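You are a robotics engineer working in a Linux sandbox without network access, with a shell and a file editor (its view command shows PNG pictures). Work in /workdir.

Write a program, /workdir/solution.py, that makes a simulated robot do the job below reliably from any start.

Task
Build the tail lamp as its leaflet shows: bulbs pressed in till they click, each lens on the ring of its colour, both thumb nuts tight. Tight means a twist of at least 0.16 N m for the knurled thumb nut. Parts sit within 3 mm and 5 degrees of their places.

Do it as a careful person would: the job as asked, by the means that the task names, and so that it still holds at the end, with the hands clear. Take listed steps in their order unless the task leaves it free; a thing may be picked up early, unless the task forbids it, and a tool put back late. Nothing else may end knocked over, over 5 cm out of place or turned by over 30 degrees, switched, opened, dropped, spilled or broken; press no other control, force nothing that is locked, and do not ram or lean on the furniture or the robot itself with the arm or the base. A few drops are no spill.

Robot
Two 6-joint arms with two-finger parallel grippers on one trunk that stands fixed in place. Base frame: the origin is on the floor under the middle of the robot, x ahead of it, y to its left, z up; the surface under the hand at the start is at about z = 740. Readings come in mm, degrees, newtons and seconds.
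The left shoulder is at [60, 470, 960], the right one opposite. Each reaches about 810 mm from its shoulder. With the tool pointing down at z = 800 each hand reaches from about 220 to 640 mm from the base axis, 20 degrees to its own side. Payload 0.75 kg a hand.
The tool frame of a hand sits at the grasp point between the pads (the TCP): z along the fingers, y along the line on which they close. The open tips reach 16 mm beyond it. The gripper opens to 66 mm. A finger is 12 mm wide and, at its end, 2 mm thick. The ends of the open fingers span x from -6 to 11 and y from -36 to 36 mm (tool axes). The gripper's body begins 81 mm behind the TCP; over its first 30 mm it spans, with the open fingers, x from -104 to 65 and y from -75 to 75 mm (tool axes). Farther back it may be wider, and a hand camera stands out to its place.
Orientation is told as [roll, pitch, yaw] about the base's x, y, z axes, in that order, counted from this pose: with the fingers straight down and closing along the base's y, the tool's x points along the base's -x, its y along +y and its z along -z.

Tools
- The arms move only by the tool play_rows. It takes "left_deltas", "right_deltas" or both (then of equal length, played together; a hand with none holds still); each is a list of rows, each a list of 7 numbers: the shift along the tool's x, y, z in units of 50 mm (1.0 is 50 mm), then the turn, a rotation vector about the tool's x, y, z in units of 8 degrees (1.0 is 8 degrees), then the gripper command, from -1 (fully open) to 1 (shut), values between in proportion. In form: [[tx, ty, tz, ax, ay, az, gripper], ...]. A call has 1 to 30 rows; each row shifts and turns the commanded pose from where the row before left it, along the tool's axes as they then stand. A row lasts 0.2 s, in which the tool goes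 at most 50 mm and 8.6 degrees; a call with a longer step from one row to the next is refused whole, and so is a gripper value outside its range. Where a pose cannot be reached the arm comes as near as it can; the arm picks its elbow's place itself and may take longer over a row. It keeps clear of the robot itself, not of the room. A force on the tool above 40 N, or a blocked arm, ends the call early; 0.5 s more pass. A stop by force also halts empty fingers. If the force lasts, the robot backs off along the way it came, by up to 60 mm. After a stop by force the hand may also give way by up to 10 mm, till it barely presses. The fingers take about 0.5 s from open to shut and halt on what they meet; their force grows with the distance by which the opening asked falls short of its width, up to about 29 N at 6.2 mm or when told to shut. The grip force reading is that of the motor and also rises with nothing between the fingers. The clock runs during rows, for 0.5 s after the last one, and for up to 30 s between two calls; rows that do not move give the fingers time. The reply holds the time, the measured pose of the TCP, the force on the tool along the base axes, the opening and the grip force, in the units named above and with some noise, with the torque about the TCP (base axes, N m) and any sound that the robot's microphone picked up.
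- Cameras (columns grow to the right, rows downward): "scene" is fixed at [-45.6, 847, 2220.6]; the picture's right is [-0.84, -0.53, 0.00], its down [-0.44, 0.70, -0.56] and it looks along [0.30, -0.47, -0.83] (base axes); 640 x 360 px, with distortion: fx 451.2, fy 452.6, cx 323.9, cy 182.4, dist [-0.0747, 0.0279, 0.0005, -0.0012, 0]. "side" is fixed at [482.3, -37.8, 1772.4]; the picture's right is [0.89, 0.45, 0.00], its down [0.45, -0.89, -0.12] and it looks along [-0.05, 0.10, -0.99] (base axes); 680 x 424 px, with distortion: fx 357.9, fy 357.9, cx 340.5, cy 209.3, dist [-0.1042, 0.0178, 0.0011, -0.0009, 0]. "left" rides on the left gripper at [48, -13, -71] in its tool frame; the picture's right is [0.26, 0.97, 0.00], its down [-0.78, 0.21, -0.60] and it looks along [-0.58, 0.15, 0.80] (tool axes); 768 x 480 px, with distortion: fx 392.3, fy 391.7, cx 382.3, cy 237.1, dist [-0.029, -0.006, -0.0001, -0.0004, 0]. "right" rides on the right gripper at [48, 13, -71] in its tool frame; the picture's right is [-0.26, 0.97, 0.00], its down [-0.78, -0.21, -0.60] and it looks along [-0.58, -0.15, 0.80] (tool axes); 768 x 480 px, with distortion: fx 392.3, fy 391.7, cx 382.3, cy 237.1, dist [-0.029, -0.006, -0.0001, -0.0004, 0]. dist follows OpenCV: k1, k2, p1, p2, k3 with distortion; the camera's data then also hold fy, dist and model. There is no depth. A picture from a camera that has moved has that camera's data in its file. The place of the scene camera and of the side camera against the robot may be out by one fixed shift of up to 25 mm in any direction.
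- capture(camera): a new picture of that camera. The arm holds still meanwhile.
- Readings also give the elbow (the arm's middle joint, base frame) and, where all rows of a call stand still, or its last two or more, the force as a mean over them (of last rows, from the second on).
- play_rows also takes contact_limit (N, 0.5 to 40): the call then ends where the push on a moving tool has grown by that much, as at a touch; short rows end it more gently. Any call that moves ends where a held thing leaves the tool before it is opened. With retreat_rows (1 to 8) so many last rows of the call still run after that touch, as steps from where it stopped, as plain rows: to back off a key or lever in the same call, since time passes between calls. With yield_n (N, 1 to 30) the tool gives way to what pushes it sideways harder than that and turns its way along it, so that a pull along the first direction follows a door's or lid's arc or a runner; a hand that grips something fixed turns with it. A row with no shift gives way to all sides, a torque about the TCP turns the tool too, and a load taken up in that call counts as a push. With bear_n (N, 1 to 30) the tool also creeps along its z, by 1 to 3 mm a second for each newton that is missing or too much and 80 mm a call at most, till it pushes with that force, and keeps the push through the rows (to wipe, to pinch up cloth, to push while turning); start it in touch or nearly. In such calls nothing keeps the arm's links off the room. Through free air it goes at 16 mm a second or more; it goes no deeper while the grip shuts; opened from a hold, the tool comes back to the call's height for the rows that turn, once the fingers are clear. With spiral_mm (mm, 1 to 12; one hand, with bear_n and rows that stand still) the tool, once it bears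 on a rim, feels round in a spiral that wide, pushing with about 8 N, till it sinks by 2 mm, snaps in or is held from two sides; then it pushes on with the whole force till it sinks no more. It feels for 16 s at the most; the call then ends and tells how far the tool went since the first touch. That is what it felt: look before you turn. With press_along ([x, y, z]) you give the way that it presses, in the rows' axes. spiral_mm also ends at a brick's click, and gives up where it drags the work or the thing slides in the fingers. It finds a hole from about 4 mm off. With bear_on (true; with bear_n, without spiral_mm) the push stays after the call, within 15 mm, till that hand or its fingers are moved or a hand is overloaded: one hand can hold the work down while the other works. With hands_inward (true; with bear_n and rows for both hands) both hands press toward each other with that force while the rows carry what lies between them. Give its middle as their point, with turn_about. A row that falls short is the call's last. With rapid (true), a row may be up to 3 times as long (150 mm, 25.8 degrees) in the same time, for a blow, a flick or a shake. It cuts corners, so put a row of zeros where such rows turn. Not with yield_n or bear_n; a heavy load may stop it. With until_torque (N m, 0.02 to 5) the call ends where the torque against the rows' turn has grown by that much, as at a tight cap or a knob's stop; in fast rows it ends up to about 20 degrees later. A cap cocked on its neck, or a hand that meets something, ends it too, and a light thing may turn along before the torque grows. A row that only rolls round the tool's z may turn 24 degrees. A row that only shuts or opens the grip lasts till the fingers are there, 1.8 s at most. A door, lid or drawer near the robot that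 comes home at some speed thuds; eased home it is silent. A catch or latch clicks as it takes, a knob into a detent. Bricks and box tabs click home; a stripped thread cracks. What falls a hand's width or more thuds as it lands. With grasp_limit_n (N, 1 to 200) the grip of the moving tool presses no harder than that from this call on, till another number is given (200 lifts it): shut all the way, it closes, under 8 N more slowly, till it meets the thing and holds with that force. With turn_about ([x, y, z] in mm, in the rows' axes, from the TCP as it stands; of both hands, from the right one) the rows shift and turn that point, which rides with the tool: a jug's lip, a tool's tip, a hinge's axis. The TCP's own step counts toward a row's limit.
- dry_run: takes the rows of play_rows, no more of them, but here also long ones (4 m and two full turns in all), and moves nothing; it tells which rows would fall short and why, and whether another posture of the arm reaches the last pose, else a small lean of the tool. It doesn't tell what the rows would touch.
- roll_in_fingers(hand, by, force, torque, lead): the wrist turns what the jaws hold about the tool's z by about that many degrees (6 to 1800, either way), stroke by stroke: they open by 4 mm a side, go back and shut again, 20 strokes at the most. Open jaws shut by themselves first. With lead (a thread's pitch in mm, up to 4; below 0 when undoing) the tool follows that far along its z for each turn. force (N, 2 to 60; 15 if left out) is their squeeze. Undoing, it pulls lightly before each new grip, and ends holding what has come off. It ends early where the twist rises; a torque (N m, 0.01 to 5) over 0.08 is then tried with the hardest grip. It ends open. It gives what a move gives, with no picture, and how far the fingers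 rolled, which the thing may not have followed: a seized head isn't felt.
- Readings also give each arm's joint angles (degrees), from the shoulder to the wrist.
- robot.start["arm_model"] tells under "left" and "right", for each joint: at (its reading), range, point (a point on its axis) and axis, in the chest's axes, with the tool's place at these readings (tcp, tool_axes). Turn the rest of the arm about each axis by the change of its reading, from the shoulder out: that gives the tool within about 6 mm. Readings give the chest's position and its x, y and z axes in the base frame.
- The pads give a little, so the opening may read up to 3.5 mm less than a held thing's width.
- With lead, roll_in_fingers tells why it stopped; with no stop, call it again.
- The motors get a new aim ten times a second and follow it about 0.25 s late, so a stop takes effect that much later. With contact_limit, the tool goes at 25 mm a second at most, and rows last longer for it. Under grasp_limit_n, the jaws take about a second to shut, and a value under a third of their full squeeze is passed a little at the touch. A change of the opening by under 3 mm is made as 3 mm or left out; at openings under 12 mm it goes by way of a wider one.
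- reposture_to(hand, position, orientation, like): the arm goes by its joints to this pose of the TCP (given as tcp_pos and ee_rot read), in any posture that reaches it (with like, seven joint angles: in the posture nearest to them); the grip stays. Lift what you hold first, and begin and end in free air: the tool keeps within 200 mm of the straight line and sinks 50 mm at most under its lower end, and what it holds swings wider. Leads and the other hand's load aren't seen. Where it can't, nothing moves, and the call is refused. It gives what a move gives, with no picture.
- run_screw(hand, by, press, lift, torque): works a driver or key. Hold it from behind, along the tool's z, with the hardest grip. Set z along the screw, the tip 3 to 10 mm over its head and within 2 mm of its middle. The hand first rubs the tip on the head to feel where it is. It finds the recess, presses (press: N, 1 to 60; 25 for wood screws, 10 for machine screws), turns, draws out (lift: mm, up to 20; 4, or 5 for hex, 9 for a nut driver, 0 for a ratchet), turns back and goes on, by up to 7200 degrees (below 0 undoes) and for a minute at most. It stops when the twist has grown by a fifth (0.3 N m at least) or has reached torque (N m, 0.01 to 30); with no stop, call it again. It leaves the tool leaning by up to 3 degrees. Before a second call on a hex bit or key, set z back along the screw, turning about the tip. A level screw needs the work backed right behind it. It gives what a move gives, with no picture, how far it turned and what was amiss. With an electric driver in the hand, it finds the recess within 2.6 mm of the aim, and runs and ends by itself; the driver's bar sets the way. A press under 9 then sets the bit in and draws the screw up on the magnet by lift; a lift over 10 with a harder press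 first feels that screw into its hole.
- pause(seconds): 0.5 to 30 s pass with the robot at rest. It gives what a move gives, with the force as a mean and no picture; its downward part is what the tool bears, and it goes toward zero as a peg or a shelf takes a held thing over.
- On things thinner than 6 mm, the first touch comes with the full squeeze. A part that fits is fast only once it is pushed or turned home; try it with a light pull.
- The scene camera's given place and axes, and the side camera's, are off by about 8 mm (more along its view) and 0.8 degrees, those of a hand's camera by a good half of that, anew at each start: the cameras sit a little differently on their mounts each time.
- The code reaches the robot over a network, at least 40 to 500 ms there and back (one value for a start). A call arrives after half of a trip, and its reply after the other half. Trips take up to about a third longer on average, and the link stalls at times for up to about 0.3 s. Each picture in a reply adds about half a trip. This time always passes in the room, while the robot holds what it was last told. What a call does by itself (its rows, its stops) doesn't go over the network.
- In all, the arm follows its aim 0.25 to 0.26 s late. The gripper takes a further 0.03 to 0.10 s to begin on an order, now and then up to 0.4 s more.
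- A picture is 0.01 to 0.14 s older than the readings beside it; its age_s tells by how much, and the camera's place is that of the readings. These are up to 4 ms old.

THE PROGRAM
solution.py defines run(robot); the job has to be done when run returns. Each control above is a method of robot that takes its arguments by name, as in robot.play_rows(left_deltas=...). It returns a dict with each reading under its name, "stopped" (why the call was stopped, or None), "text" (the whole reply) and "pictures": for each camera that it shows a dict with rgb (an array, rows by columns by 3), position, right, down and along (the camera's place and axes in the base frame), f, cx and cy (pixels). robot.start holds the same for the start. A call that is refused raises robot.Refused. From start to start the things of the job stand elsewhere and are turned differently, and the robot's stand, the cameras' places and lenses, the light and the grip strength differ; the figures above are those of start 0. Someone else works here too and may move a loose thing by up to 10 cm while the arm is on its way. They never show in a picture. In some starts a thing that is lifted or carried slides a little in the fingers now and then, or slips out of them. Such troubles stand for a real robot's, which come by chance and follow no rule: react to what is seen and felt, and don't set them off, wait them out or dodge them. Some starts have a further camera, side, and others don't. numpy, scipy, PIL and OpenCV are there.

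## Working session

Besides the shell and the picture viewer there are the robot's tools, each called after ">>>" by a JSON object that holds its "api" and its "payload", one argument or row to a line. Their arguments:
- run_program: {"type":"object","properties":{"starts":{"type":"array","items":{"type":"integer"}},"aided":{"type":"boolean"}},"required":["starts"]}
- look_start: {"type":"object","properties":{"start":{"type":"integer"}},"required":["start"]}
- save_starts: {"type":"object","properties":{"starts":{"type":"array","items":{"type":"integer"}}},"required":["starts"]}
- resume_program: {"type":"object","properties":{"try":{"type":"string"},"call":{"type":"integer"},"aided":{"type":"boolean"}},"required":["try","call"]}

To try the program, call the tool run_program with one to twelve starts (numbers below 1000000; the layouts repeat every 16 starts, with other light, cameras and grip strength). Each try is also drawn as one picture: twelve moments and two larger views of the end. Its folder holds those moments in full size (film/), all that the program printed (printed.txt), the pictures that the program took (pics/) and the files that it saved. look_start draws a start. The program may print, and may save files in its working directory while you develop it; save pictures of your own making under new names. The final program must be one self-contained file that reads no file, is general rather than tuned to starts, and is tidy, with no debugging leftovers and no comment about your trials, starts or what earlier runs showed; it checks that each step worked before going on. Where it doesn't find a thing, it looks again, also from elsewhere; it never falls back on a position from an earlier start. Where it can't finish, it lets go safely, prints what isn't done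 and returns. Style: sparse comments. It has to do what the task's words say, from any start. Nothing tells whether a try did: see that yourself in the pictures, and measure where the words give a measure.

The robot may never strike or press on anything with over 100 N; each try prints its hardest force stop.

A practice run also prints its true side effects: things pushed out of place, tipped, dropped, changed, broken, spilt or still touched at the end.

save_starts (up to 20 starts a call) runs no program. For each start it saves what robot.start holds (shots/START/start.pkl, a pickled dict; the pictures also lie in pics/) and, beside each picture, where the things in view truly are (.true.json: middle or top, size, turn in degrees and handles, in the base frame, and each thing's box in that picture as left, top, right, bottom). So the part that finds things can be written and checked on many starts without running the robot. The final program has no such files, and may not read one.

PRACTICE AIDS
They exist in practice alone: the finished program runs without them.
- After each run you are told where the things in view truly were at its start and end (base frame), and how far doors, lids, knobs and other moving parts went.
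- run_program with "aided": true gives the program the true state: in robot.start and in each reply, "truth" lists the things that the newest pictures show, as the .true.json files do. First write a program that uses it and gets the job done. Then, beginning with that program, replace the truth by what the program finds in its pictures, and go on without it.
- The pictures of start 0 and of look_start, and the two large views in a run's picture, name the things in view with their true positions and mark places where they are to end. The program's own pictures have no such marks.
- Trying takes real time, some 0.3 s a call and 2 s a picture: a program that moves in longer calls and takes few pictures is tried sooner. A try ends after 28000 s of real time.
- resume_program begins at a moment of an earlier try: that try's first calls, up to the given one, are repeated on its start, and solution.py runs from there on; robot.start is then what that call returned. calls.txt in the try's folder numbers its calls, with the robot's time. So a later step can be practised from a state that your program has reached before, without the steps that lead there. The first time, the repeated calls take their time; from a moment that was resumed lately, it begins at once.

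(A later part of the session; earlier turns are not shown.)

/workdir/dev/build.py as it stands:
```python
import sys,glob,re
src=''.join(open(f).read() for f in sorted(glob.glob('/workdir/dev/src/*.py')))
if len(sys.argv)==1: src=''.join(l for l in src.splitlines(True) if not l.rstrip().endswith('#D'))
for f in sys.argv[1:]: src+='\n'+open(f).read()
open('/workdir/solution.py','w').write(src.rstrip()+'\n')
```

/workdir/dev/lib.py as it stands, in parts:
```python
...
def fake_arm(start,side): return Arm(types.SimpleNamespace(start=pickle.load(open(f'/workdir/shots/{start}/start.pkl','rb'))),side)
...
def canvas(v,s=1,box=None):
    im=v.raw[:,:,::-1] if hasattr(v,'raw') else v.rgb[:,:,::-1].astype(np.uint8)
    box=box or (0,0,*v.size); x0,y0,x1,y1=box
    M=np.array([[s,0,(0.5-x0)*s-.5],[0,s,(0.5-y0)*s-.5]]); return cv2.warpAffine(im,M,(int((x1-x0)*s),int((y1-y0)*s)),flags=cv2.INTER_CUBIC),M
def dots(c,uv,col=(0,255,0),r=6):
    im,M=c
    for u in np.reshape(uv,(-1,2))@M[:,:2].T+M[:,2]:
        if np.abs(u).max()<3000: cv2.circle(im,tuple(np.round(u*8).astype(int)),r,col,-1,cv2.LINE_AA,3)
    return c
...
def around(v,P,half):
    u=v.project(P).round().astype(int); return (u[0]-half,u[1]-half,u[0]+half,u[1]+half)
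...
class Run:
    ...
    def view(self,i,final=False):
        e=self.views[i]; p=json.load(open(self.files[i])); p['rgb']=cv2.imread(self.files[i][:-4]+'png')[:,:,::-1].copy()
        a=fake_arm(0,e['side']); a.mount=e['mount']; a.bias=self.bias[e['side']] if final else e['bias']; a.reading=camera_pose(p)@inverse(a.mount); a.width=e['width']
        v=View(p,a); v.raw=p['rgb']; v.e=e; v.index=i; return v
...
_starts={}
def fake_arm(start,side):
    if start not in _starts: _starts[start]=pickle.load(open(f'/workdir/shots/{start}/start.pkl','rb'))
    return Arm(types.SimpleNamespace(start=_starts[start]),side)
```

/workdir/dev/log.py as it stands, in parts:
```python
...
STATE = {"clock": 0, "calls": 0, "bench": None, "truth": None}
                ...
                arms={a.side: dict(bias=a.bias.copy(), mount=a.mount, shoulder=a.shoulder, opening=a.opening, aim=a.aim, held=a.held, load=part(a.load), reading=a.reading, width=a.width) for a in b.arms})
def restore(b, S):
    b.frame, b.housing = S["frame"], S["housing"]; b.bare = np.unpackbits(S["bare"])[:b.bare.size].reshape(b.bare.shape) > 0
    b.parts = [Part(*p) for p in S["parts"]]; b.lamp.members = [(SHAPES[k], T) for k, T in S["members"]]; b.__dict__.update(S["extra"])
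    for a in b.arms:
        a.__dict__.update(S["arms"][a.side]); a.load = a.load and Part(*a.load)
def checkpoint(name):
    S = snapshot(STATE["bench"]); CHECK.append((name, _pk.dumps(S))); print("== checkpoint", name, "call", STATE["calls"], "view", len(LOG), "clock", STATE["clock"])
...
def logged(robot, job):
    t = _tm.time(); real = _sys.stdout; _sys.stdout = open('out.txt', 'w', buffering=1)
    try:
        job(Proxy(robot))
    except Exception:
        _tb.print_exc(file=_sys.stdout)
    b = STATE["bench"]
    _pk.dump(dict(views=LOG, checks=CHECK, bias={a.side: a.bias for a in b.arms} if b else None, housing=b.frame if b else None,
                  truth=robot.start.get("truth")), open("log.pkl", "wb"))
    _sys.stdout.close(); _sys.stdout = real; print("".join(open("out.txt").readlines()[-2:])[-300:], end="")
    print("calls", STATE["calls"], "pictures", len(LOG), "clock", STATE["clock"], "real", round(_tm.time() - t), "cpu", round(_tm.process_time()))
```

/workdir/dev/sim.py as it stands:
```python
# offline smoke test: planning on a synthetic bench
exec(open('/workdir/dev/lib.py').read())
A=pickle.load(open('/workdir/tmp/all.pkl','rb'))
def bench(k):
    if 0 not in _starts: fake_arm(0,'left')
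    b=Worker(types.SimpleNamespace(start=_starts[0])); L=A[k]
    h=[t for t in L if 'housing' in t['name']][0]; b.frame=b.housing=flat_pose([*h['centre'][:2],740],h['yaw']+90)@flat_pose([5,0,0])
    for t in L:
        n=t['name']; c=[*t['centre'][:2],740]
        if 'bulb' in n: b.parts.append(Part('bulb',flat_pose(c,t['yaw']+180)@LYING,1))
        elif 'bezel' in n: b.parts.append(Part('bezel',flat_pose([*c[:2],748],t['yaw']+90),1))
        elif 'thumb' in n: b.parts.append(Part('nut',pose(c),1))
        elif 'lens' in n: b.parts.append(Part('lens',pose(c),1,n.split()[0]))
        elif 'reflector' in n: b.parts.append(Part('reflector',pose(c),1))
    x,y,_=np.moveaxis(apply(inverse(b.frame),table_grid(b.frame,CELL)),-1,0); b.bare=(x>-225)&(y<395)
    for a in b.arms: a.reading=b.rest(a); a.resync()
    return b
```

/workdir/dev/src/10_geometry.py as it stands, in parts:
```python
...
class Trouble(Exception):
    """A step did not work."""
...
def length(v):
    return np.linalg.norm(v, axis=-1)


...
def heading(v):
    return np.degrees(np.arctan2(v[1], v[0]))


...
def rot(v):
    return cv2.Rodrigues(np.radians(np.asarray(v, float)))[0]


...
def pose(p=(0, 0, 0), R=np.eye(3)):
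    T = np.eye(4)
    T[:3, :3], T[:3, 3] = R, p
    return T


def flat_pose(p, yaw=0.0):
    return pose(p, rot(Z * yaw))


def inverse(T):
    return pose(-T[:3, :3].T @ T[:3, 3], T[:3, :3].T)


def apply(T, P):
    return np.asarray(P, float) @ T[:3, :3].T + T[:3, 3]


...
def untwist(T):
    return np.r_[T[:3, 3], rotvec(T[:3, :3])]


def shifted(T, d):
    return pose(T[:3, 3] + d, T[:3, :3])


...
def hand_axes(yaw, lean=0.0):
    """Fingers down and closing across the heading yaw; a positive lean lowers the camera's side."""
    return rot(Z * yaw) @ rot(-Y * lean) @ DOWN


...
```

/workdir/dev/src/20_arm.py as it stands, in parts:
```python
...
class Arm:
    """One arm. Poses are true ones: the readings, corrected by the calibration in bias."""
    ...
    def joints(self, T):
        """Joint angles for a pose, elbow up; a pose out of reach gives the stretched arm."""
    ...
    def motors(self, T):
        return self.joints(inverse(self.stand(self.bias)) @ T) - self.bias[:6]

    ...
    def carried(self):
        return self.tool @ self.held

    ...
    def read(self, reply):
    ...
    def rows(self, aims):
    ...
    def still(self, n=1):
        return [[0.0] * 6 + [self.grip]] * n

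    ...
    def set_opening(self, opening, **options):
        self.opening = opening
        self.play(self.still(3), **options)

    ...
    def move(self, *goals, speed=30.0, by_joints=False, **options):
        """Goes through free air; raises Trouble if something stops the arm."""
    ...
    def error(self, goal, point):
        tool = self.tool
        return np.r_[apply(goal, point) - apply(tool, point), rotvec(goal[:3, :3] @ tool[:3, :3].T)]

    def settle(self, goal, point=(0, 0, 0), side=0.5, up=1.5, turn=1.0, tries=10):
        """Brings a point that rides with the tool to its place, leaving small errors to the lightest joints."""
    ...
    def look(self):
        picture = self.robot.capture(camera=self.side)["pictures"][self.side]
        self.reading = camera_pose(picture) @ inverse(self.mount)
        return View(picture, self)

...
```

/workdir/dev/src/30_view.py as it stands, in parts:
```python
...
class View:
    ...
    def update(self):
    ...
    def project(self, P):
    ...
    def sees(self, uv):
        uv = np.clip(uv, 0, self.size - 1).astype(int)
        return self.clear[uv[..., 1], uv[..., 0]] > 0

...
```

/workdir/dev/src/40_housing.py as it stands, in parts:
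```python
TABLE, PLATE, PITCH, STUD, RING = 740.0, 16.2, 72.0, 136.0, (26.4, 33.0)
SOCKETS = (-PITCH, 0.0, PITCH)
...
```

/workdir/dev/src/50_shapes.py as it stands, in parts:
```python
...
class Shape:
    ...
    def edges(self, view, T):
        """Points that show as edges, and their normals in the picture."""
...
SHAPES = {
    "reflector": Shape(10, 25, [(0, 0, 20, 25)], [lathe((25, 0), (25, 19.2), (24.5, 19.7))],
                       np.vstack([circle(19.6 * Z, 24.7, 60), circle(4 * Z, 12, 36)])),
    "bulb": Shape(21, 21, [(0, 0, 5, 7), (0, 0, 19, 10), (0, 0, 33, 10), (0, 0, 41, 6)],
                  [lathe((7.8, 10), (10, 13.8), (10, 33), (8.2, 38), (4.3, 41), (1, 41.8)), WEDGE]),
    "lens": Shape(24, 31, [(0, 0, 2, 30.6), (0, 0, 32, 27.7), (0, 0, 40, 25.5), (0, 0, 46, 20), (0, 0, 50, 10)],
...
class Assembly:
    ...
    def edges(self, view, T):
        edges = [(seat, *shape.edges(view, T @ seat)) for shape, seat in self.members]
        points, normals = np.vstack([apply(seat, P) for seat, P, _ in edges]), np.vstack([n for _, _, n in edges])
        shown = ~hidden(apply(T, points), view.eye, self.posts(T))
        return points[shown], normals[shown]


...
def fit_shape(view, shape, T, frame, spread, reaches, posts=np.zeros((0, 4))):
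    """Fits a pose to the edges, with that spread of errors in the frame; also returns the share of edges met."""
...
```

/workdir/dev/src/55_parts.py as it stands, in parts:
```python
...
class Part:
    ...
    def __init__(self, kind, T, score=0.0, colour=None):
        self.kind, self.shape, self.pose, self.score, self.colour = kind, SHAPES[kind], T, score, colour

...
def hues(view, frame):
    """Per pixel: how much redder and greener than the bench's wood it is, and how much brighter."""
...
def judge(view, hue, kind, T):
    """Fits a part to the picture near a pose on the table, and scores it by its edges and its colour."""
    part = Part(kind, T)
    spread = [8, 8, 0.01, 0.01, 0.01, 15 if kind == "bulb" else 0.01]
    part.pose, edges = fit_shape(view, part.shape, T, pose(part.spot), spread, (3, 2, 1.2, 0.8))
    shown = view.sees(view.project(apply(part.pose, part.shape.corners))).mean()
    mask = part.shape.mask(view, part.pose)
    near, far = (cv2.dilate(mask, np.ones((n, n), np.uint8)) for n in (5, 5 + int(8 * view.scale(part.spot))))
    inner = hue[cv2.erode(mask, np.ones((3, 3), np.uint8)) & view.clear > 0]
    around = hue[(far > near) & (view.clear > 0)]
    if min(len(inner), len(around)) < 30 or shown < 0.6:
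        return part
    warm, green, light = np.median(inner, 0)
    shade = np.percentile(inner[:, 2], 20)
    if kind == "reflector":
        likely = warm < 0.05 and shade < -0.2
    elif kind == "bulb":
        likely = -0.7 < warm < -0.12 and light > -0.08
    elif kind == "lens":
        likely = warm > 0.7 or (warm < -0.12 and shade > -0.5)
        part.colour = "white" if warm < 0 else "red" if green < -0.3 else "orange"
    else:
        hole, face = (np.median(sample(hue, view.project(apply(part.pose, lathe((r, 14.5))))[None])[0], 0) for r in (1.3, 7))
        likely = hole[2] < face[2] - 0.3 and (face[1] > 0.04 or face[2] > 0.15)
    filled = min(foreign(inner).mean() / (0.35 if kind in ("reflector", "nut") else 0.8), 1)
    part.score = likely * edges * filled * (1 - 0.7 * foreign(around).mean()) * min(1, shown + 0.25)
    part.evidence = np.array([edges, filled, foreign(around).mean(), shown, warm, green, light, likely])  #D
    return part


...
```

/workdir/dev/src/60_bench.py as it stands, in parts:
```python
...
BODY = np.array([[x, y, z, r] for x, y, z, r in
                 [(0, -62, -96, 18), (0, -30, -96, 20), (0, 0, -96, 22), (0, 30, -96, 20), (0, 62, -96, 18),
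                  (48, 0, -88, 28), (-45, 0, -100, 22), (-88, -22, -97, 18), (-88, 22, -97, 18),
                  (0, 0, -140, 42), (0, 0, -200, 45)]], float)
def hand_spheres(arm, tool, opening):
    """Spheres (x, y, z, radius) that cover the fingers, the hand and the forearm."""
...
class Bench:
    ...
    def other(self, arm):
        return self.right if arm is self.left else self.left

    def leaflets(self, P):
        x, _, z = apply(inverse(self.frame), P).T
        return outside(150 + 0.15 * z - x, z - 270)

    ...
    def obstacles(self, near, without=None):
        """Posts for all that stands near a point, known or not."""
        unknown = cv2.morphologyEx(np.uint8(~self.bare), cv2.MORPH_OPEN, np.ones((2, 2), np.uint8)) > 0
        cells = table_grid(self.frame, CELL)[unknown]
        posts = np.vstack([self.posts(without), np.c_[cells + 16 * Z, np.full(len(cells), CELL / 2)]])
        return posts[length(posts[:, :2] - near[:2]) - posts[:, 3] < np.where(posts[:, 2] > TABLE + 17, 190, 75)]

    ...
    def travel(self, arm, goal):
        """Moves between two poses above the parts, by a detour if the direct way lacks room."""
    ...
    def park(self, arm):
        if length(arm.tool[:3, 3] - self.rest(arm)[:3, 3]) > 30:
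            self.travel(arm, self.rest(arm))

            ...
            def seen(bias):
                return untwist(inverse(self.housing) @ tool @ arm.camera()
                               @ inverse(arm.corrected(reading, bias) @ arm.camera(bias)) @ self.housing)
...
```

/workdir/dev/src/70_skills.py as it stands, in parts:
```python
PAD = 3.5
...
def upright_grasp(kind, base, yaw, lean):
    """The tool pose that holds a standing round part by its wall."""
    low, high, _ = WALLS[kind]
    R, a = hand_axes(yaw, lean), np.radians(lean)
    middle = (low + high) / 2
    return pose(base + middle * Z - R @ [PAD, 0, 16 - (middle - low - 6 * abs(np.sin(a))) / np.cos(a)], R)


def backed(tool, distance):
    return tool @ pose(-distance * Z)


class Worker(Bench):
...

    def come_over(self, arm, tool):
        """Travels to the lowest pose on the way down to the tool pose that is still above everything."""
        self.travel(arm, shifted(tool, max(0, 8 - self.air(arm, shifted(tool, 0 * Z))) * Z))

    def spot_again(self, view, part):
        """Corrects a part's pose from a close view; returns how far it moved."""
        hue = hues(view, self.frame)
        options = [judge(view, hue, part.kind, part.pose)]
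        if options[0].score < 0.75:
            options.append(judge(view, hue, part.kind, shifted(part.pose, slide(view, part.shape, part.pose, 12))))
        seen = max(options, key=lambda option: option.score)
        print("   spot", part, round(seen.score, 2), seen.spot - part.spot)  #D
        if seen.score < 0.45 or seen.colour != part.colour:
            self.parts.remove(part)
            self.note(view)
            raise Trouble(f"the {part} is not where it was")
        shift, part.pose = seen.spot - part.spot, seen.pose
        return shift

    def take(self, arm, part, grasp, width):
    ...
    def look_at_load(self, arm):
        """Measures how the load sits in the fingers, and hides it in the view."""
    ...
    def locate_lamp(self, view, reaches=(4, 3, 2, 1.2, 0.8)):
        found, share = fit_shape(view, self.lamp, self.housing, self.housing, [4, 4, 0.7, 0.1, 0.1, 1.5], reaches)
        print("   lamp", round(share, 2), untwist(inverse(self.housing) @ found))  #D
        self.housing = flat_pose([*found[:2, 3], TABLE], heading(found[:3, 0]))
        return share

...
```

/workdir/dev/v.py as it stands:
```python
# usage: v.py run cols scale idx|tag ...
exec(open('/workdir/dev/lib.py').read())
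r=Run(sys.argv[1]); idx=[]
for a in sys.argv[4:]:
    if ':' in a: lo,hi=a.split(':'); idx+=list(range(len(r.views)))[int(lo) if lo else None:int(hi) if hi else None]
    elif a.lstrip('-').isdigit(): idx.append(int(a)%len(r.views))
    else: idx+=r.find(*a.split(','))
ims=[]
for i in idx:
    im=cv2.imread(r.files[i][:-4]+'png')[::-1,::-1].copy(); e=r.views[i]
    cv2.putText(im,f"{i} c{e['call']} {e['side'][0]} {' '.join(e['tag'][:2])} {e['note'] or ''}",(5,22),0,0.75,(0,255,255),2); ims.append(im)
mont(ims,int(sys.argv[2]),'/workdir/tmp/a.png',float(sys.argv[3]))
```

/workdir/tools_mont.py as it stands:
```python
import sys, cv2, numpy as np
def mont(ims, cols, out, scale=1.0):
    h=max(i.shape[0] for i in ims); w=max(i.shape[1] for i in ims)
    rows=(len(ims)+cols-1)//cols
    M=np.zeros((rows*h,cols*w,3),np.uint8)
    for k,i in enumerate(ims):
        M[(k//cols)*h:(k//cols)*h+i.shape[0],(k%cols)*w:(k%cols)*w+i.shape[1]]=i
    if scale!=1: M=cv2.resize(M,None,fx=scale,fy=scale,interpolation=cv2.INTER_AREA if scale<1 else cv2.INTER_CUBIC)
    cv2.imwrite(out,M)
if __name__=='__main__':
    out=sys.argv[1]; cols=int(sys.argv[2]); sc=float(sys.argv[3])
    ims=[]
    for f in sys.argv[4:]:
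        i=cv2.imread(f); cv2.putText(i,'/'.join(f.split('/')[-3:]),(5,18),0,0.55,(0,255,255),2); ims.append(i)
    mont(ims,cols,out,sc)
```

```bash
cd /workdir && cat runs/008_start0/out.txt; grep -v "^  view" runs/008_start9/out.txt | sed -n '16,$p'; tail -22 runs/008_start10/out.txt
```

```text
[ -0.13  -0.18  -0.14   3.58   1.18  -3.38   2.51   0.79   5.25  -0.73   0.35   0.27 -27.79 -18.76   0.1   -0.19   0.23   3.35]
bezel 0.9367469879518072
views 5
[  0.09  -0.03   0.14   0.34  -1.22  -0.24   1.44  -2.81   8.72   0.    -0.15  -0.13   4.01 -21.92   0.74  -0.12  -0.07   2.2 ]
views 4
bezel 0.94 [597.2   58.33 740.  ]
bulb 0.98 [496.08 366.4  740.  ]
reflector 0.96 [578.31 305.21 740.  ]
nut 0.95 [397.72  20.72 740.  ]
white lens 0.95 [ 424.91 -245.35  740.  ]
red lens 0.94 [ 323.36 -155.    740.  ]
reflector 0.92 [490.76 292.82 740.  ]
bulb 0.89 [414.49 398.34 740.  ]
nut 0.88 [ 394.24 -121.3   740.  ]
reflector 0.82 [399.98 270.   740.  ]
orange lens 0.79 [ 573.82 -297.4   740.  ]
bulb 0.67 [304.13 126.09 740.  ]
== checkpoint surveyed call 79 view 40 clock 133.1
plan [np.float64(2.6), np.float64(3.0), np.float64(3.0)]
left lean 0.00011459665254114654
  view 40 c81 l take job
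   spot reflector 0.9 [0.48 0.25 0.  ]
  view 41 c83 l take job
   spot reflector 0.81 [0.06 0.01 0.  ]
   grasp error [ 0.18 -0.18  0.47 -0.25 -0.18  0.04]
   width 48.0 [-2.63  1.09  0.69]
  view 42 c90 l look_at_load set_down
   in hand 0.86 [-0.51  0.29  0.25  1.18  3.63  0.  ]
   lamp 0.81 [ 0.04  0.03 -0.12 -0.   -0.   -0.05]
  view 43 c92 l look_at_load set_down
   in hand 0.82 [-0.18  0.06  0.2   0.16  0.82 -0.04]
   lamp 0.77 [ 0.33 -0.12  0.12 -0.   -0.    0.1 ]
  view 44 c94 l look_at_load set_down
   in hand 0.87 [-0.12  0.04  0.07 -0.2   0.08  0.03]
   lamp 0.76 [-0.24 -0.09  0.23  0.   -0.   -0.03]
   entry [-0.26  0.   -0.47  0.01 -0.12  0.09] [-0.2 -0.8  0.4]
   down 11 [-1.01  0.65  9.55] [0.1 0.  1.3]
   down 6 [-1.03  0.79  2.7 ] [-4.9  4.1  0.7]
   down 1 [-0.47  0.79  0.24] [-3.3  2.4  6.2]
   down -3 [ 0.95 -0.31  0.34] [-1.9  0.9  8.1]
  view 45 c100 l look_at_load set_down
   in hand 0.69 [-2.63  0.53  2.79  1.19  2.97  0.04]
  view 46 c103 l set_down job
   lamp 0.83 [ 0.7  -0.28  0.45  0.   -0.01 -0.11]
plan [np.float64(2.6), np.float64(2.6)]
left lean 10.000000000649868
  view 47 c105 l take job
   spot reflector 0.88 [0.7  0.23 0.  ]
  view 48 c107 l take job
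   spot reflector 0.81 [-0.12 -0.18  0.  ]
   grasp error [-0.31 -0.63 -0.68 -0.46 -0.19  0.21]
   width 48.0 [-2.17  0.64  0.84]
  view 49 c114 l look_at_load set_down
   in hand 0.89 [-0.2   0.77  1.38  3.49  1.2  -0.01]
   lamp 0.85 [-0.   -0.01  0.18  0.    0.   -0.17]
  view 50 c116 l look_at_load set_down
   in hand 0.87 [ 0.03 -0.19 -0.6  -0.04  0.35  0.03]
   lamp 0.82 [ 0.06  0.05 -0.01 -0.    0.01  0.1 ]
  view 51 c118 l look_at_load set_down
   in hand 0.86 [-0.08  0.31  0.36  0.38 -0.01 -0.03]
   lamp 0.76 [-0.21 -0.02  0.17  0.    0.   -0.06]
   entry [ 0.41 -0.34  1.35  0.13 -0.29  0.05] [-3.2  3.2 -0.5]
   down 11 [ 0.46  1.38 11.52] [-2.7  1.5  1.8]
   down 6 [-0.14  0.42  5.42] [-1.1  1.   2. ]
   down 1 [-0.02  0.3   1.34] [-1.8  0.8  2.5]
   down -3 [0.24 0.1  1.24] [-4.3  3.9  7.1]
  view 52 c133 l look_at_load set_down
   in hand 0.74 [-1.26  2.18  1.85  1.76  1.39  0.03]
  view 53 c136 l set_down job
   lamp 0.85 [ 0.38 -0.52  0.29  0.02 -0.01  0.02]
plan [np.float64(1.9)]
left lean 28.00000000021554
  view 54 c138 l take job
   spot reflector 0.8 [-0.59  0.61  0.  ]
  view 55 c140 l take job
   spot reflector 0.77 [ 0.5  -0.83  0.  ]
   grasp error [-0.47  0.06 -0.48  0.22 -0.04 -0.06]
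   width 48.0 [-1.65  0.73  0.88]
  view 56 c146 l look_at_load set_down
   in hand 0.82 [ 0.24 -0.56 -0.2  -1.65 -0.43  0.01]
   lamp 0.84 [ 0.19  0.34 -0.07  0.01 -0.    0.24]
  view 57 c148 l look_at_load set_down
   in hand 0.83 [-0.07 -0.11 -0.16  0.06  0.25  0.04]
   lamp 0.97 [-0.56  0.3   0.12 -0.    0.    0.05]
  view 58 c150 l look_at_load set_down
   in hand 0.8 [ 0.04  0.03  0.1  -0.11 -0.17  0.02]
   lamp 0.84 [-0.2  -0.67  0.14 -0.01 -0.    0.4 ]
   entry [ 0.03 -0.48  0.79 -0.58 -0.48 -0.06] [-3.1  3.9  0.8]
   down 11 [ 1.88 -2.19 16.83] [ 1.  -1.8  0.5]
   down 6 [-0.61  0.75  2.31] [ 0.8 -0.5  0.9]
   down 1 [-0.31  0.25 -0.09] [-2.   1.8  4.5]
   down -3 [ 0.91 -0.57 -0.19] [-2.4  2.2  9.1]
  view 59 c164 l look_at_load set_down
   in hand 0.77 [-0.98  3.4   1.84  2.05  0.32 -0.07]
  view 60 c167 l set_down job
   lamp 0.79 [-0.23  0.25  0.22 -0.01 -0.01 -0.29]
== checkpoint reflectors call 168 view 61 clock 249.4
orange lens 0.86 [ 443.03 -225.85  740.  ]
reflector 0.79 [254.69 194.33 740.  ]
bulb 0.58 [565.23 314.44 740.  ]
== checkpoint surveyed call 77 view 39 clock 105.3
plan [np.float64(2.2), np.float64(3.0), np.float64(3.0)]
left lean 0.00011459665254114654
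   spot reflector 0.84 [0.73 1.   0.  ]
   spot reflector 0.73 [-0.26 -0.32  0.  ]
   grasp error [0.65 0.55 0.21 0.06 0.21 0.19]
   width 47.9 [-0.69  0.37  2.31]
   in hand 0.91 [ 0.02 -0.    0.55  1.42  2.12  0.02]
   lamp 0.81 [ 0.06  0.32 -0.05 -0.01 -0.    0.04]
   in hand 0.89 [-0.01 -0.06  0.01 -0.16  0.04  0.02]
   lamp 0.71 [-0.02 -0.32 -0.04 -0.   -0.   -0.1 ]
   in hand 0.9 [-0.19  0.01  0.23 -0.05  0.38 -0.03]
   lamp 0.75 [ 0.22  0.2   0.    0.   -0.    0.13]
   entry [-1.25  1.35  1.03  0.01  0.47 -0.28] [ 0.7 -1.   0.3]
   down 11 [-1.22  0.98  8.45] [ 0.  -0.6  0.5]
   down 6 [-2.73  1.9   2.27] [-1.5  2.3  1.3]
   down 1 [-2.32  1.46  0.44] [-2.9  3.1  4.6]
   down -3 [-0.79  0.44  0.04] [-5.2  6.4  6.9]
   in hand 0.85 [-0.64  0.07  0.79  0.83  1.1   0.02]
   lamp 0.84 [-0.91  0.23  0.33  0.02 -0.    0.07]
plan [np.float64(2.2), np.float64(2.8)]
left lean 0.00011459665254114654
   spot reflector 0.91 [0.29 0.22 0.  ]
   spot reflector 0.88 [-0.23 -0.12  0.  ]
   grasp error [-0.64 -0.47  0.87  0.07  0.47 -0.46]
   width 48.6 [0.31 0.09 3.17]
   in hand 0.86 [-0.11  0.12  0.16  2.17  1.82  0.08]
   lamp 0.33 [ 1.73 -0.16  0.07  0.    0.   -0.32]
   in hand 0.9 [-0.09  0.07  0.13  0.09  0.03  0.06]
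   lamp 0.8 [-1.42 -0.38 -0.01  0.    0.    0.32]
   in hand 0.95 [-0.03 -0.09  0.19 -0.61  0.07  0.07]
   lamp 0.73 [-0.46  0.62  0.01  0.02  0.01  0.05]
   entry [ 0.96 -0.16  3.27 -0.49 -0.43 -0.29] [ 2.6 -2.6  0.7]
   down 11 [-0.33  0.6  10.07] [ 2.7 -3.6  4.5]
   down 6 [-1.1   0.63  6.54] [-0.1 -0.4  0. ]
   down 1 [-0.5   0.33 -0.42] [-4.4  8.1 12.6]
   down -3 [ 0.4  -1.05 -0.68] [-6.5  9.5 16.2]
   in hand 0.85 [-0.6   0.29  1.13  1.37  1.17  0.02]
   lamp 0.87 [ 0.79 -1.39  0.47  0.02 -0.   -0.1 ]
plan [np.float64(2.2)]
left lean 20.000000000314866
   spot reflector 0.86 [0.39 0.66 0.  ]
   spot reflector 0.79 [-0.38  0.23  0.  ]
   grasp error [-0.34 -0.33  0.83 -0.59 -0.03 -0.11]
   width 47.9 [-1.95  1.56  1.56]
   in hand 0.84 [-0.68 -0.47  1.69 -0.86  1.76  0.04]
   lamp 0.92 [-0.94  1.5  -0.26  0.01 -0.    0.03]
   in hand 0.88 [ 0.02  0.01 -0.01  0.03 -0.11  0.01]
   lamp 0.99 [-0.07  0.41 -0.07 -0.   -0.   -0.01]
   in hand 0.85 [0.03 0.   0.   0.11 0.01 0.06]
   lamp 0.9 [ 0.05 -0.6  -0.1   0.01  0.    0.18]
   entry [-0.02  0.25 -0.55 -0.28  0.2   0.07] [ 3.1 -6.8 -2.3]
   down 11 [-0.44  1.11 10.15] [-1.9  4.8  1.5]
   down 6 [-0.35  0.85  4.93] [-3.   4.1  1.3]
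   down 1 [ 1.27 -1.13  1.25] [-0.5  0.7  0.3]
   down -3 [ 1.93 -2.2   0.6 ] [-4.1  4.5  4.4]
   in hand 0.74 [-3.38 -2.67  2.6  -1.11  1.91  0.03]
   lamp 0.84 [ 1.06 -2.12  0.07 -0.01 -0.    0.32]
== checkpoint reflectors call 172 view 60 clock 204.3
   down -3 [ 1.28 -1.35  1.09] [-1.6  2.5  7.6]
  view 51 c122 l look_at_load set_down
   in hand 0.73 [-0.84 -1.06  0.81 -0.3   0.67  0.04]
  view 52 c125 l set_down job
   lamp 0.88 [ 1.67 -1.78  0.03  0.01 -0.01  0.05]
plan [np.float64(1.6)]
left lean 35.000000000163645
  view 53 c127 l take job
   spot reflector 0.0 [0.57 0.96 0.  ]
Traceback (most recent call last):
  File "solution.py", line 1163, in logged
    job(Proxy(robot))
    ~~~^^^^^^^^^^^^^^
  File "solution.py", line 1188, in job
    b.park(b.other(a)); b.take(a, p, grasp, 50); b.set_down(a, target, seat)
                        ~~~~~~^^^^^^^^^^^^^^^^^
  File "solution.py", line 1059, in take
    grasp = shifted(grasp, self.spot_again(arm.look(), part))
                           ~~~~~~~~~~~~~~~^^^^^^^^^^^^^^^^^^
  File "solution.py", line 1052, in spot_again
    raise Trouble(f"the {part} is not where it was")
<run_path>.Trouble: the reflector is not where it was
```

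```bash
cd /workdir && python dev/v.py 008_start0 4 0.45 40:46 54:60 && cp tmp/a.png tmp/b.png && python dev/v.py 008_start10 2 0.7 52 53
```

```text
(no output)
```

View /workdir/tmp/b.png

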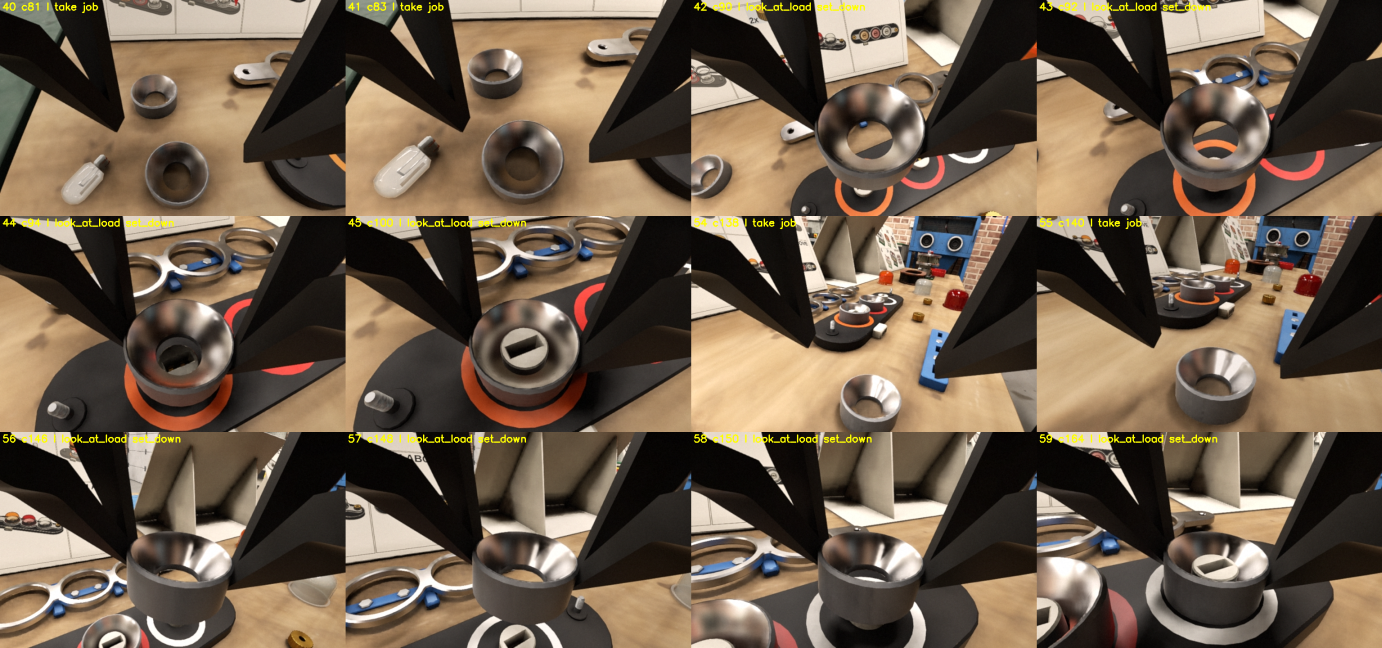

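View /workdir/tmp/a.png

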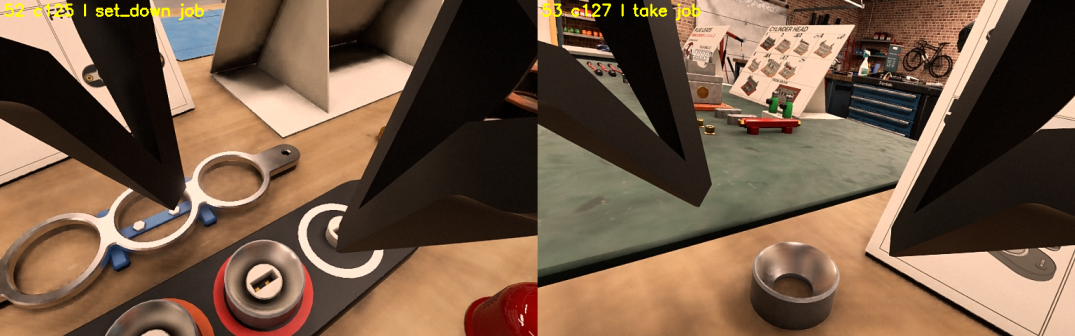

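```bash
cd /workdir && cat >> dev/lib.py <<'E'
def state_of(r,i):
    return pickle.loads(r.views[i]['state'])
def bench_at(r,i):
    g={}; src=open('/workdir/dev/log.py').read(); src=src[src.index('def restore'):src.index('def checkpoint')]; exec(src,globals())
    fake_arm(0,'left'); b=[c for c in globals().values() if isinstance(c,type) and issubclass(c,Bench)][-1](types.SimpleNamespace(start=_starts[0])); restore(b,state_of(r,i)); return b
def fit_pic(v,shape,T,s=2,half=None,col=(0,255,0),c=None):
    c=c or canvas(v,s,around(v,apply(T,getattr(shape,'middle',0*Z)),half) if half else None); P,n=shape.edges(v,T); uv=v.project(apply(T,P)); return dots(c,uv[v.sees(uv)],col,7)
E
cat > dev/q2.py <<'E'
exec(open('/workdir/dev/lib.py').read())
r=Run('008_start10'); v=r.view(53); b=bench_at(r,53); hue=hues(v,b.frame)
for p in b.parts:
    if p.kind=='reflector': q=judge(v,hue,p.kind,p.pose); print(q.score,q.evidence)
E
python dev/q2.py
cat >> dev/log.py <<'E'
JOINTS = []
_play = Arm.play
def play(self, rows, **o):
    ok = _play(self, rows, **o); f = _sys._getframe(1)
    JOINTS.append((STATE["calls"], self.side, f.f_code.co_name, f.f_back.f_code.co_name, len(rows), self.joints(self.aim), self.joints(self.reading), self.force, self.torque, self.width))
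    return ok
Arm.play = play
def resumed(robot, cls):
    import base64, zlib
    S = _pk.loads(zlib.decompress(base64.b64decode(RESUME))); st = dict(robot.start)
    pic = dict(position=[0, 0, 0], right=[1, 0, 0], down=[0, 1, 0], along=[0, 0, 1])
    st.update({"arm_model": {s: {"point": [0, [0, 0, 0]]} for s in ("left", "right")}, "chest position": [0, 0, 0], "pictures": {"left": pic, "right": pic}})
    for s in ("left", "right"):
        for k, v in (("_ee_rot", [0, 0, 0]), ("_tcp_pos", [400, 0, 900]), ("_force", [0, 0, 0]), ("_ft_torque", [0, 0, 0]), ("_width", 66)): st.setdefault(s + k, v)
    robot.start = st; b = STATE["bench"] = cls(robot); restore(b, S); STATE["calls"] = S["calls"]; STATE["verbose"] = True
    return b
E
sed -i 's/_pk.dump(dict(views=LOG, checks=CHECK,/_pk.dump(dict(views=LOG, checks=CHECK, joints=JOINTS,/' dev/log.py
cat > dev/res.py <<'E'
# usage: res.py run checkpoint-name|view-index -> writes tmp/resume.py
import sys,pickle,glob,base64,zlib
d=glob.glob(f'/workdir/runs/{sys.argv[1]}')[0]; D=pickle.load(open(d+'/log.pkl','rb'))
blob=D['views'][int(sys.argv[2])]['state'] if sys.argv[2].isdigit() else dict(D['checks'])[sys.argv[2]]
open('/workdir/tmp/resume.py','w').write(f'RESUME = {base64.b64encode(zlib.compress(blob))!r}\n'); print('resume',d,'call',pickle.loads(blob)['calls'])
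E
```

```text
0.0 [ 0.83  0.3   0.21  1.    0.09 -0.04 -0.46  0.  ]
```

```bash
cd /workdir && python - <<'E'
s=open('dev/src/55_parts.py').read()
s=s.replace('''self.kind, self.shape, self.pose, self.score, self.colour = kind, SHAPES[kind], T, score, colour''','''self.kind, self.shape, self.pose, self.colour = kind, SHAPES[kind], T, colour
        self.score = self.edges = score''')
s=s.replace("part.pose, edges = fit_shape(view, part.shape, T, pose(part.spot)","part.pose, part.edges = fit_shape(view, part.shape, T, pose(part.spot)")
s=s.replace("part.score = likely * edges * filled","part.score = likely * part.edges * filled").replace("np.array([edges, filled","np.array([part.edges, filled")
s=s.replace("likely = warm < 0.05 and shade < -0.2","likely = warm < 0.12 and shade < -0.2")
open('dev/src/55_parts.py','w').write(s)
s=open('dev/src/70_skills.py').read()
s=s.replace('''        if options[0].score < 0.75:''','''        if options[0].edges < 0.75:''').replace("key=lambda option: option.score)","key=lambda option: option.edges)")
s=s.replace('''round(seen.score, 2), seen.spot''','''round(seen.score, 2), round(seen.edges, 2), seen.spot''').replace("if seen.score < 0.45 or seen.colour != part.colour:","if seen.edges < 0.55:")
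s=s.replace('''        shift, part.pose = seen.spot - part.spot, seen.pose
        return shift''','''        shift, part.pose = seen.pose @ inverse(part.pose), seen.pose
        return shift''')
s=s.replace("grasp = shifted(grasp, self.spot_again(arm.look(), part))","grasp = self.spot_again(arm.look(), part) @ grasp")
s=s.replace('''def backed(''','''def lying_grasp(bulb, station, turn, lean):
    """The tool pose that holds a lying bulb at that distance from its tip; with no turn the camera is over the dome."""
    R, a = hand_axes(heading(-bulb.pose[:3, 2]) + turn, lean), np.radians(lean)
    return pose(apply(bulb.pose, station * Z) - R @ [PAD, 0, 16 - (8 - 6 * abs(np.sin(a))) / np.cos(a)], R)


def backed(''')
a=s.index("    def come_over"); b=s.index("    def spot_again")
s=s[:a]+'''    def wedge_grasp(self, arm, bulb):
        posts, options = self.obstacles(bulb.spot, bulb), []
        for turn, lean in ((0, 0), (0, -12), (0, -24), (180, 0), (180, 12), (180, 24)):
            tool = lying_grasp(bulb, 0.5, turn, lean)
            quality = self.quality(arm, [backed(tool, d) for d in (0, 20, 45, 100)], 26, posts)
            options.append((quality - turn / 180 - abs(abs(lean) - 12) / 30, tool))
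        return max(options, key=lambda option: option[0])

    def dome_grasp(self, arm, seat):
        """The best way to hold a bulb that stands in that seat."""
        posts, options = self.obstacles(seat[:3, 3]), []
        for yaw, lean in itertools.product((0, -15, 15), (20, 28, 35)):
            tool = upright_grasp("bulb", seat[:3, 3], heading(seat[:3, 0]) + yaw, lean)
            quality = self.quality(arm, [shifted(tool, d * Z) for d in (0, 20, 45, 100)], 27, posts)
            options.append((quality - abs(yaw) / 30 - lean / 25, tool))
        return max(options, key=lambda option: option[0])

    def meeting(self, giver, taker, held):
        """A bulb pose at which both hands hold it at ease and far from each other, and the taker's hold."""
        options = []
        for turn, x, azimuth, slope, roll in itertools.product((0, 180), (330, 400), range(0, 360, 30), (30, 60, 90, 120), range(0, 360, 30)):
            bulb = pose([x, 0, TABLE + 220], rot(Z * azimuth) @ rot(Y * slope) @ rot(Z * roll))
            giving = bulb @ inverse(giver.held)
            if giving[2, 2] < 0.2 and giver.ease(giving) > 12:
                hold = held @ flat_pose([0, 0, 0], turn)
                taking = bulb @ inverse(hold)
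                ease = min(giver.ease(giving), taker.ease(taking), taker.ease(backed(taking, 90)))
                options.append((min(ease, 25) - 8 * max(giving[2, 2], taking[2, 2]), bulb, hold))
        for _, bulb, hold in sorted(options, key=lambda option: -option[0]):
            spheres = [hand_spheres(arm, bulb @ inverse(T), 30)[-len(BODY) - 4:] for arm, T in ((giver, giver.held), (taker, hold))]
            apart = length(spheres[0][:, None, :3] - spheres[1][:, :3]) - spheres[0][:, 3:] - spheres[1][:, 3]
            if apart.min() > 15 and min(np.min(self.leaflets(s[:, :3]) - s[:, 3]) for s in spheres) > 30:
                print("   meeting", _, apart.min(), bulb[:3, 3], bulb[:3, 2])  #D
                return bulb, hold
        raise Trouble("there is no place to pass the bulb")

    def pass_over(self, giver, taker, held):
        bulb, held = self.meeting(giver, taker, held)
        self.travel(giver, bulb @ inverse(giver.held))
        self.look_at_load(giver)
        taker.opening, part = 36, giver.load
        part.pose = giver.carried
        self.travel(taker, backed(part.pose @ inverse(held), 110))
        taker.look()  #D
        giver.look()  #D
        for distance in (45, 0):
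            taker.move(backed(part.pose @ inverse(held), distance), speed=15)
            found, share = fit_shape(taker.look(), part.shape, part.pose, part.pose @ pose(21 * Z), [3, 3, 3, 1, 1, 0.01], (5, 4, 3, 2, 1.2, 0.8))
            print("   seen", round(share, 2), untwist(inverse(part.pose) @ found), "error", taker.error(backed(part.pose @ inverse(held), distance), [PAD, 0, 5]))  #D
            part.pose = found
        giver.look()  #D
        taker.settle(part.pose @ inverse(held), [PAD, 0, 5], side=0.8, up=0.8)
        held = inverse(taker.tool) @ part.pose
        taker.set_opening(0)
        print("   width", taker.width, taker.force)  #D
        taker.load, taker.held = part, shifted(held, -apply(held, 30 * Z)[1] * Y)
        giver.load = None
        giver.set_opening(26)
        giver.move(backed(giver.tool, 70))
        self.park(giver)

'''+s[b:]
open('dev/src/70_skills.py','w').write(s)
E
cat > dev/t3.py <<'E'
def job(robot):
    b = resumed(robot, Worker)
    for y in SOCKETS[::-1]:
        seat = b.housing @ pose([0, y, 18])
        plans = []
        for taker in b.arms:
            q, target = b.dome_grasp(taker, seat)
            for p in b.parts:
                if p.kind == 'bulb':
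                    g, grasp = b.wedge_grasp(b.other(taker), p); plans.append((min(q, g), taker, p, grasp, target))
        print('plans', [round(float(x[0]), 1) for x in plans])
        q, taker, p, grasp, target = max(plans, key=lambda x: x[0]); giver = b.other(taker)
        if q < -1: continue
        b.park(taker); b.take(giver, p, grasp, 5.6)
        b.pass_over(giver, taker, inverse(target) @ seat)
        arm = taker; checkpoint(f'passed{y:.0f}')
        b.travel(arm, shifted(target, 75 * Z)); b.locate_lamp(b.look_at_load(arm))
        flip = 0 if (target @ arm.held)[:3, 0] @ seat[:3, 0] > 0 else 180
        goal = lambda h: b.housing @ flat_pose([0, y, 18 + h], flip) @ inverse(arm.held)
        arm.move(goal(30)); b.locate_lamp(b.look_at_load(arm))
        arm.move(goal(17), speed=10); b.locate_lamp(b.look_at_load(arm))
        for h in (15, 12.5, 10, 7):
            arm.settle(goal(h), arm.held[:3, 3], side=0.4, up=1.2, tries=6)
            print('   at', h, apply(inverse(b.housing), arm.carried[:3, 3]) - [0, y, 18], arm.force)
        b.look_at_load(arm)
        for h in range(2, -40, -5):
            arm.move(goal(h), speed=3) if h == 2 else arm.play(arm.rows([shifted(arm.aim, -2.5 * Z), shifted(arm.aim, -5 * Z)]) + arm.still(2))
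            print('   push', h, apply(inverse(b.housing), arm.carried[:3, 3]) - [0, y, 18], arm.force, arm.width)
            if 'click' in STATE['last']['text'] or arm.force[2] > 30: print(STATE['last']['text'], {k: v for k, v in STATE['last'].items() if 'left' not in k and 'right' not in k and k not in ('text', 'truth')}); break
        b.look_at_load(arm)
        arm.move(goal(0), speed=5); arm.set_opening(30); arm.load = None; b.lamp.members.append((p.shape, pose([0, y, 18])))
        arm.move(backed(goal(0), 60), backed(goal(0), 110)); b.locate_lamp(arm.look())
    for a in b.arms: b.park(a)
    checkpoint('bulbs')
def run(robot): logged(robot, job)
E
cat > dev/p2.py <<'E'
exec(open('/workdir/dev/sim.py').read())
for k in (0,9,3,12):
    b=bench(k); t0=time.time(); b.parts=[p for p in b.parts if p.kind!='reflector']; b.lamp.members+=[(SHAPES['reflector'],pose([0,y,16])) for y in SOCKETS]
    print(k,'dome',[[round(b.dome_grasp(a,b.housing@pose([0,y,18]))[0],1) for y in SOCKETS] for a in b.arms])
    for p in b.parts:
        if p.kind=='bulb':
            for a in b.arms:
                q,g=b.wedge_grasp(a,p)
                if q>-1:
                    t=b.other(a); seat=b.housing@pose([0,-72*t.mirror,18]); a.held=inverse(g)@p.pose; print(a.side,round(q,1),a.held[:3,2],end=''); t0=time.time(); W,h=b.meeting(a,t,inverse(b.dome_grasp(t,seat)[1])@seat)
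                    print('      ',a.motors(W@inverse(a.held)).round(),t.motors(W@inverse(h)).round(),round(time.time()-t0,1))
E
python dev/p2.py
```

```text
0 dome [[4.1, 5.2, 5.2], [4.4, np.float64(-25.9), np.float64(-25.9)]]
left 5.6 [1. 0. 0.]   meeting 29.373623747584176 68.81755668805978 [400.   0. 960.] [ 0.43 -0.75  0.5 ]
       [ 41.  34.  68.  42.  67. 140.] [38. 22. 92. 67. 44. -4.] 0.3
left 6.0 [ 0.98 -0.    0.21]   meeting 29.373623747584176 88.39269246506939 [400.   0. 960.] [ 0.43 -0.75  0.5 ]
       [ 40.  29.  82.  56.  53. 126.] [38. 22. 92. 67. 44. -4.] 0.2
left 5.5 [1. 0. 0.]   meeting 29.373623747584176 68.81755668805974 [400.   0. 960.] [ 0.43 -0.75  0.5 ]
       [ 41.  34.  68.  42.  67. 140.] [38. 22. 92. 67. 44. -4.] 0.3
9 dome [[np.float64(2.5), 5.2, 5.2], [5.2, 5.2, 4.1]]
left 6.0 [0.98 0.   0.21]   meeting 29.94356301404773 76.90997691002235 [330.   0. 960.] [ 0.43 -0.75  0.5 ]
       [ 46.  20.  97.  60.  45. 124.] [42. 17. 97. 60. 49. 17.] 0.2
left 1.0 [-0.91 -0.    0.41]   meeting 28.854326173552405 83.3563424395884 [400.   0. 960.] [ 0.43 -0.75  0.5 ]
       [ 40.  26.  92.  76.  45. -72.] [36. 27. 82. 56. 56. 20.] 0.2
right 6.0 [0.98 0.   0.21]   meeting 29.94356301404773 76.90997691002237 [330.   0. 960.] [0.43 0.75 0.5 ]
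       [ 46.  20.  97.  60.  45. 124.] [42. 17. 97. 60. 49. 17.] 0.3
left 2.8 [1. 0. 0.]   meeting 29.94356301404773 55.215603762296894 [330.   0. 960.] [ 0.43 -0.75  0.5 ]
       [ 47.  24.  85.  44.  58. 139.] [42. 17. 97. 60. 49. 17.] 0.3
3 dome [[4.4, 5.2, 5.2], [5.2, np.float64(3.5), np.float64(-25.9)]]
left 3.3 [1. 0. 0.]   meeting 29.94356301404773 55.21560376229695 [330.   0. 960.] [ 0.43 -0.75  0.5 ]
       [ 47.  24.  85.  44.  58. 139.] [42. 17. 97. 60. 49. 17.] 0.3
right 6.0 [0.98 0.   0.21]   meeting 29.94356301404773 76.90997691002248 [330.   0. 960.] [0.43 0.75 0.5 ]
       [ 46.  20.  97.  60.  45. 124.] [42. 17. 97. 60. 49. 17.] 0.3
right 6.0 [ 0.98 -0.    0.21]   meeting 29.94356301404773 76.90997691002248 [330.   0. 960.] [0.43 0.75 0.5 ]
       [ 46.  20.  97.  60.  45. 124.] [42. 17. 97. 60. 49. 17.] 0.3
12 dome [[np.float64(-25.9), np.float64(-25.9), np.float64(3.9)], [5.2, 5.2, 5.2]]
left 5.0 [-0.98  0.    0.21]   meeting 29.94356301404773 54.79629862777894 [330.   0. 960.] [ 0.43 -0.75  0.5 ]
       [ 46.  20.  95.  59.  46. -55.] [42. 17. 97. 60. 49. 17.] 0.3
left 6.0 [ 0.98 -0.    0.21]   meeting 29.94356301404773 76.90997691002246 [330.   0. 960.] [ 0.43 -0.75  0.5 ]
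       [ 46.  20.  97.  60.  45. 124.] [42. 17. 97. 60. 49. 17.] 0.2
left 5.0 [-0.98 -0.    0.21]   meeting 29.94356301404773 54.79629862777888 [330.   0. 960.] [ 0.43 -0.75  0.5 ]
       [ 46.  20.  95.  59.  46. -55.] [42. 17. 97. 60. 49. 17.] 0.2
```

```bash
cd /workdir && python dev/res.py 008_start9 reflectors && python dev/build.py dev/log.py tmp/resume.py dev/t3.py
```

```text
resume /workdir/runs/008_start9 call 172
```

>>> {"api": "resume_program", "payload": {
  "try": "008_start9",
  "call": 172,
  "aided": true
}}

```text
start 9: the program ran to its end; ended at 482 s after 229 calls; force stops 0; side effects: tl reflector0 is still touched; tl bulb2 is still touched; picture: runs/009_start9/film.png
truly, at the start (base frame, mm): tail lamp housing middle [399.0, -6.0, 757.0], turned -89.0 degrees; lamp reflector middle [268.0, 192.0, 750.0], turned -93.0 degrees; orange lens middle [439.0, -234.0, 765.0], turned -99.0 degrees; lamp reflector middle [347.0, 248.0, 750.0], turned -60.0 degrees; red lens middle [410.0, -375.0, 765.0], turned 9.0 degrees; lamp reflector middle [493.0, 219.0, 750.0], turned 56.0 degrees; white lens middle [313.0, -296.0, 765.0], turned -82.0 degrees; chrome bezel middle [521.0, -3.0, 752.0], turned -89.0 degrees; wedge bulb middle [428.0, 275.0, 750.0], turned 101.0 degrees; wedge bulb middle [242.0, -181.0, 750.0], turned 114.0 degrees; wedge bulb middle [255.0, 284.0, 750.0], turned 160.0 degrees; knurled thumb nut middle [305.0, -70.0, 747.0], turned 25.0 degrees; knurled thumb nut middle [238.0, -18.0, 747.0], turned 172.0 degrees; kit box leaflet middle [660.0, -370.0, 873.0], turned 91.0 degrees; dirty filter middle [432.0, -520.0, 762.0], turned -86.0 degrees
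truly, at the end (base frame, mm): tail lamp housing middle [381.0, -18.0, 757.0], turned -88.0 degrees; lamp reflector middle [273.0, -394.0, 992.0], turned -69.0 degrees; orange lens middle [439.0, -234.0, 765.0], turned -99.0 degrees; lamp reflector middle [386.0, 54.0, 766.0], turned -72.0 degrees; red lens middle [410.0, -375.0, 765.0], turned 9.0 degrees; lamp reflector middle [390.0, -91.0, 766.0], turned -18.0 degrees; white lens middle [313.0, -296.0, 765.0], turned -82.0 degrees; chrome bezel middle [521.0, -3.0, 752.0], turned -89.0 degrees; wedge bulb middle [334.0, -70.0, 750.0], turned 9.0 degrees; wedge bulb middle [386.0, 54.0, 779.0], turned -89.0 degrees; wedge bulb middle [83.0, -61.0, 150.0], turned 141.0 degrees; knurled thumb nut middle [304.0, -70.0, 747.0], turned 25.0 degrees; knurled thumb nut middle [238.0, -18.0, 747.0], turned 172.0 degrees; dirty filter middle [432.0, -520.0, 762.0], turned -86.0 degrees; wing nut middle [405.0, -696.0, 873.0], turned -89.0 degrees; air cleaner lid middle [406.0, -756.0, 866.0], turned -89.0 degrees
   lamp 0.2 [-0.57 -0.21 -0.4  -0.01  0.    0.6 ]
== checkpoint bulbs call 401 view 42 clock 481.7
calls 401 pictures 42 clock 481.7 real 307 cpu 4
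```

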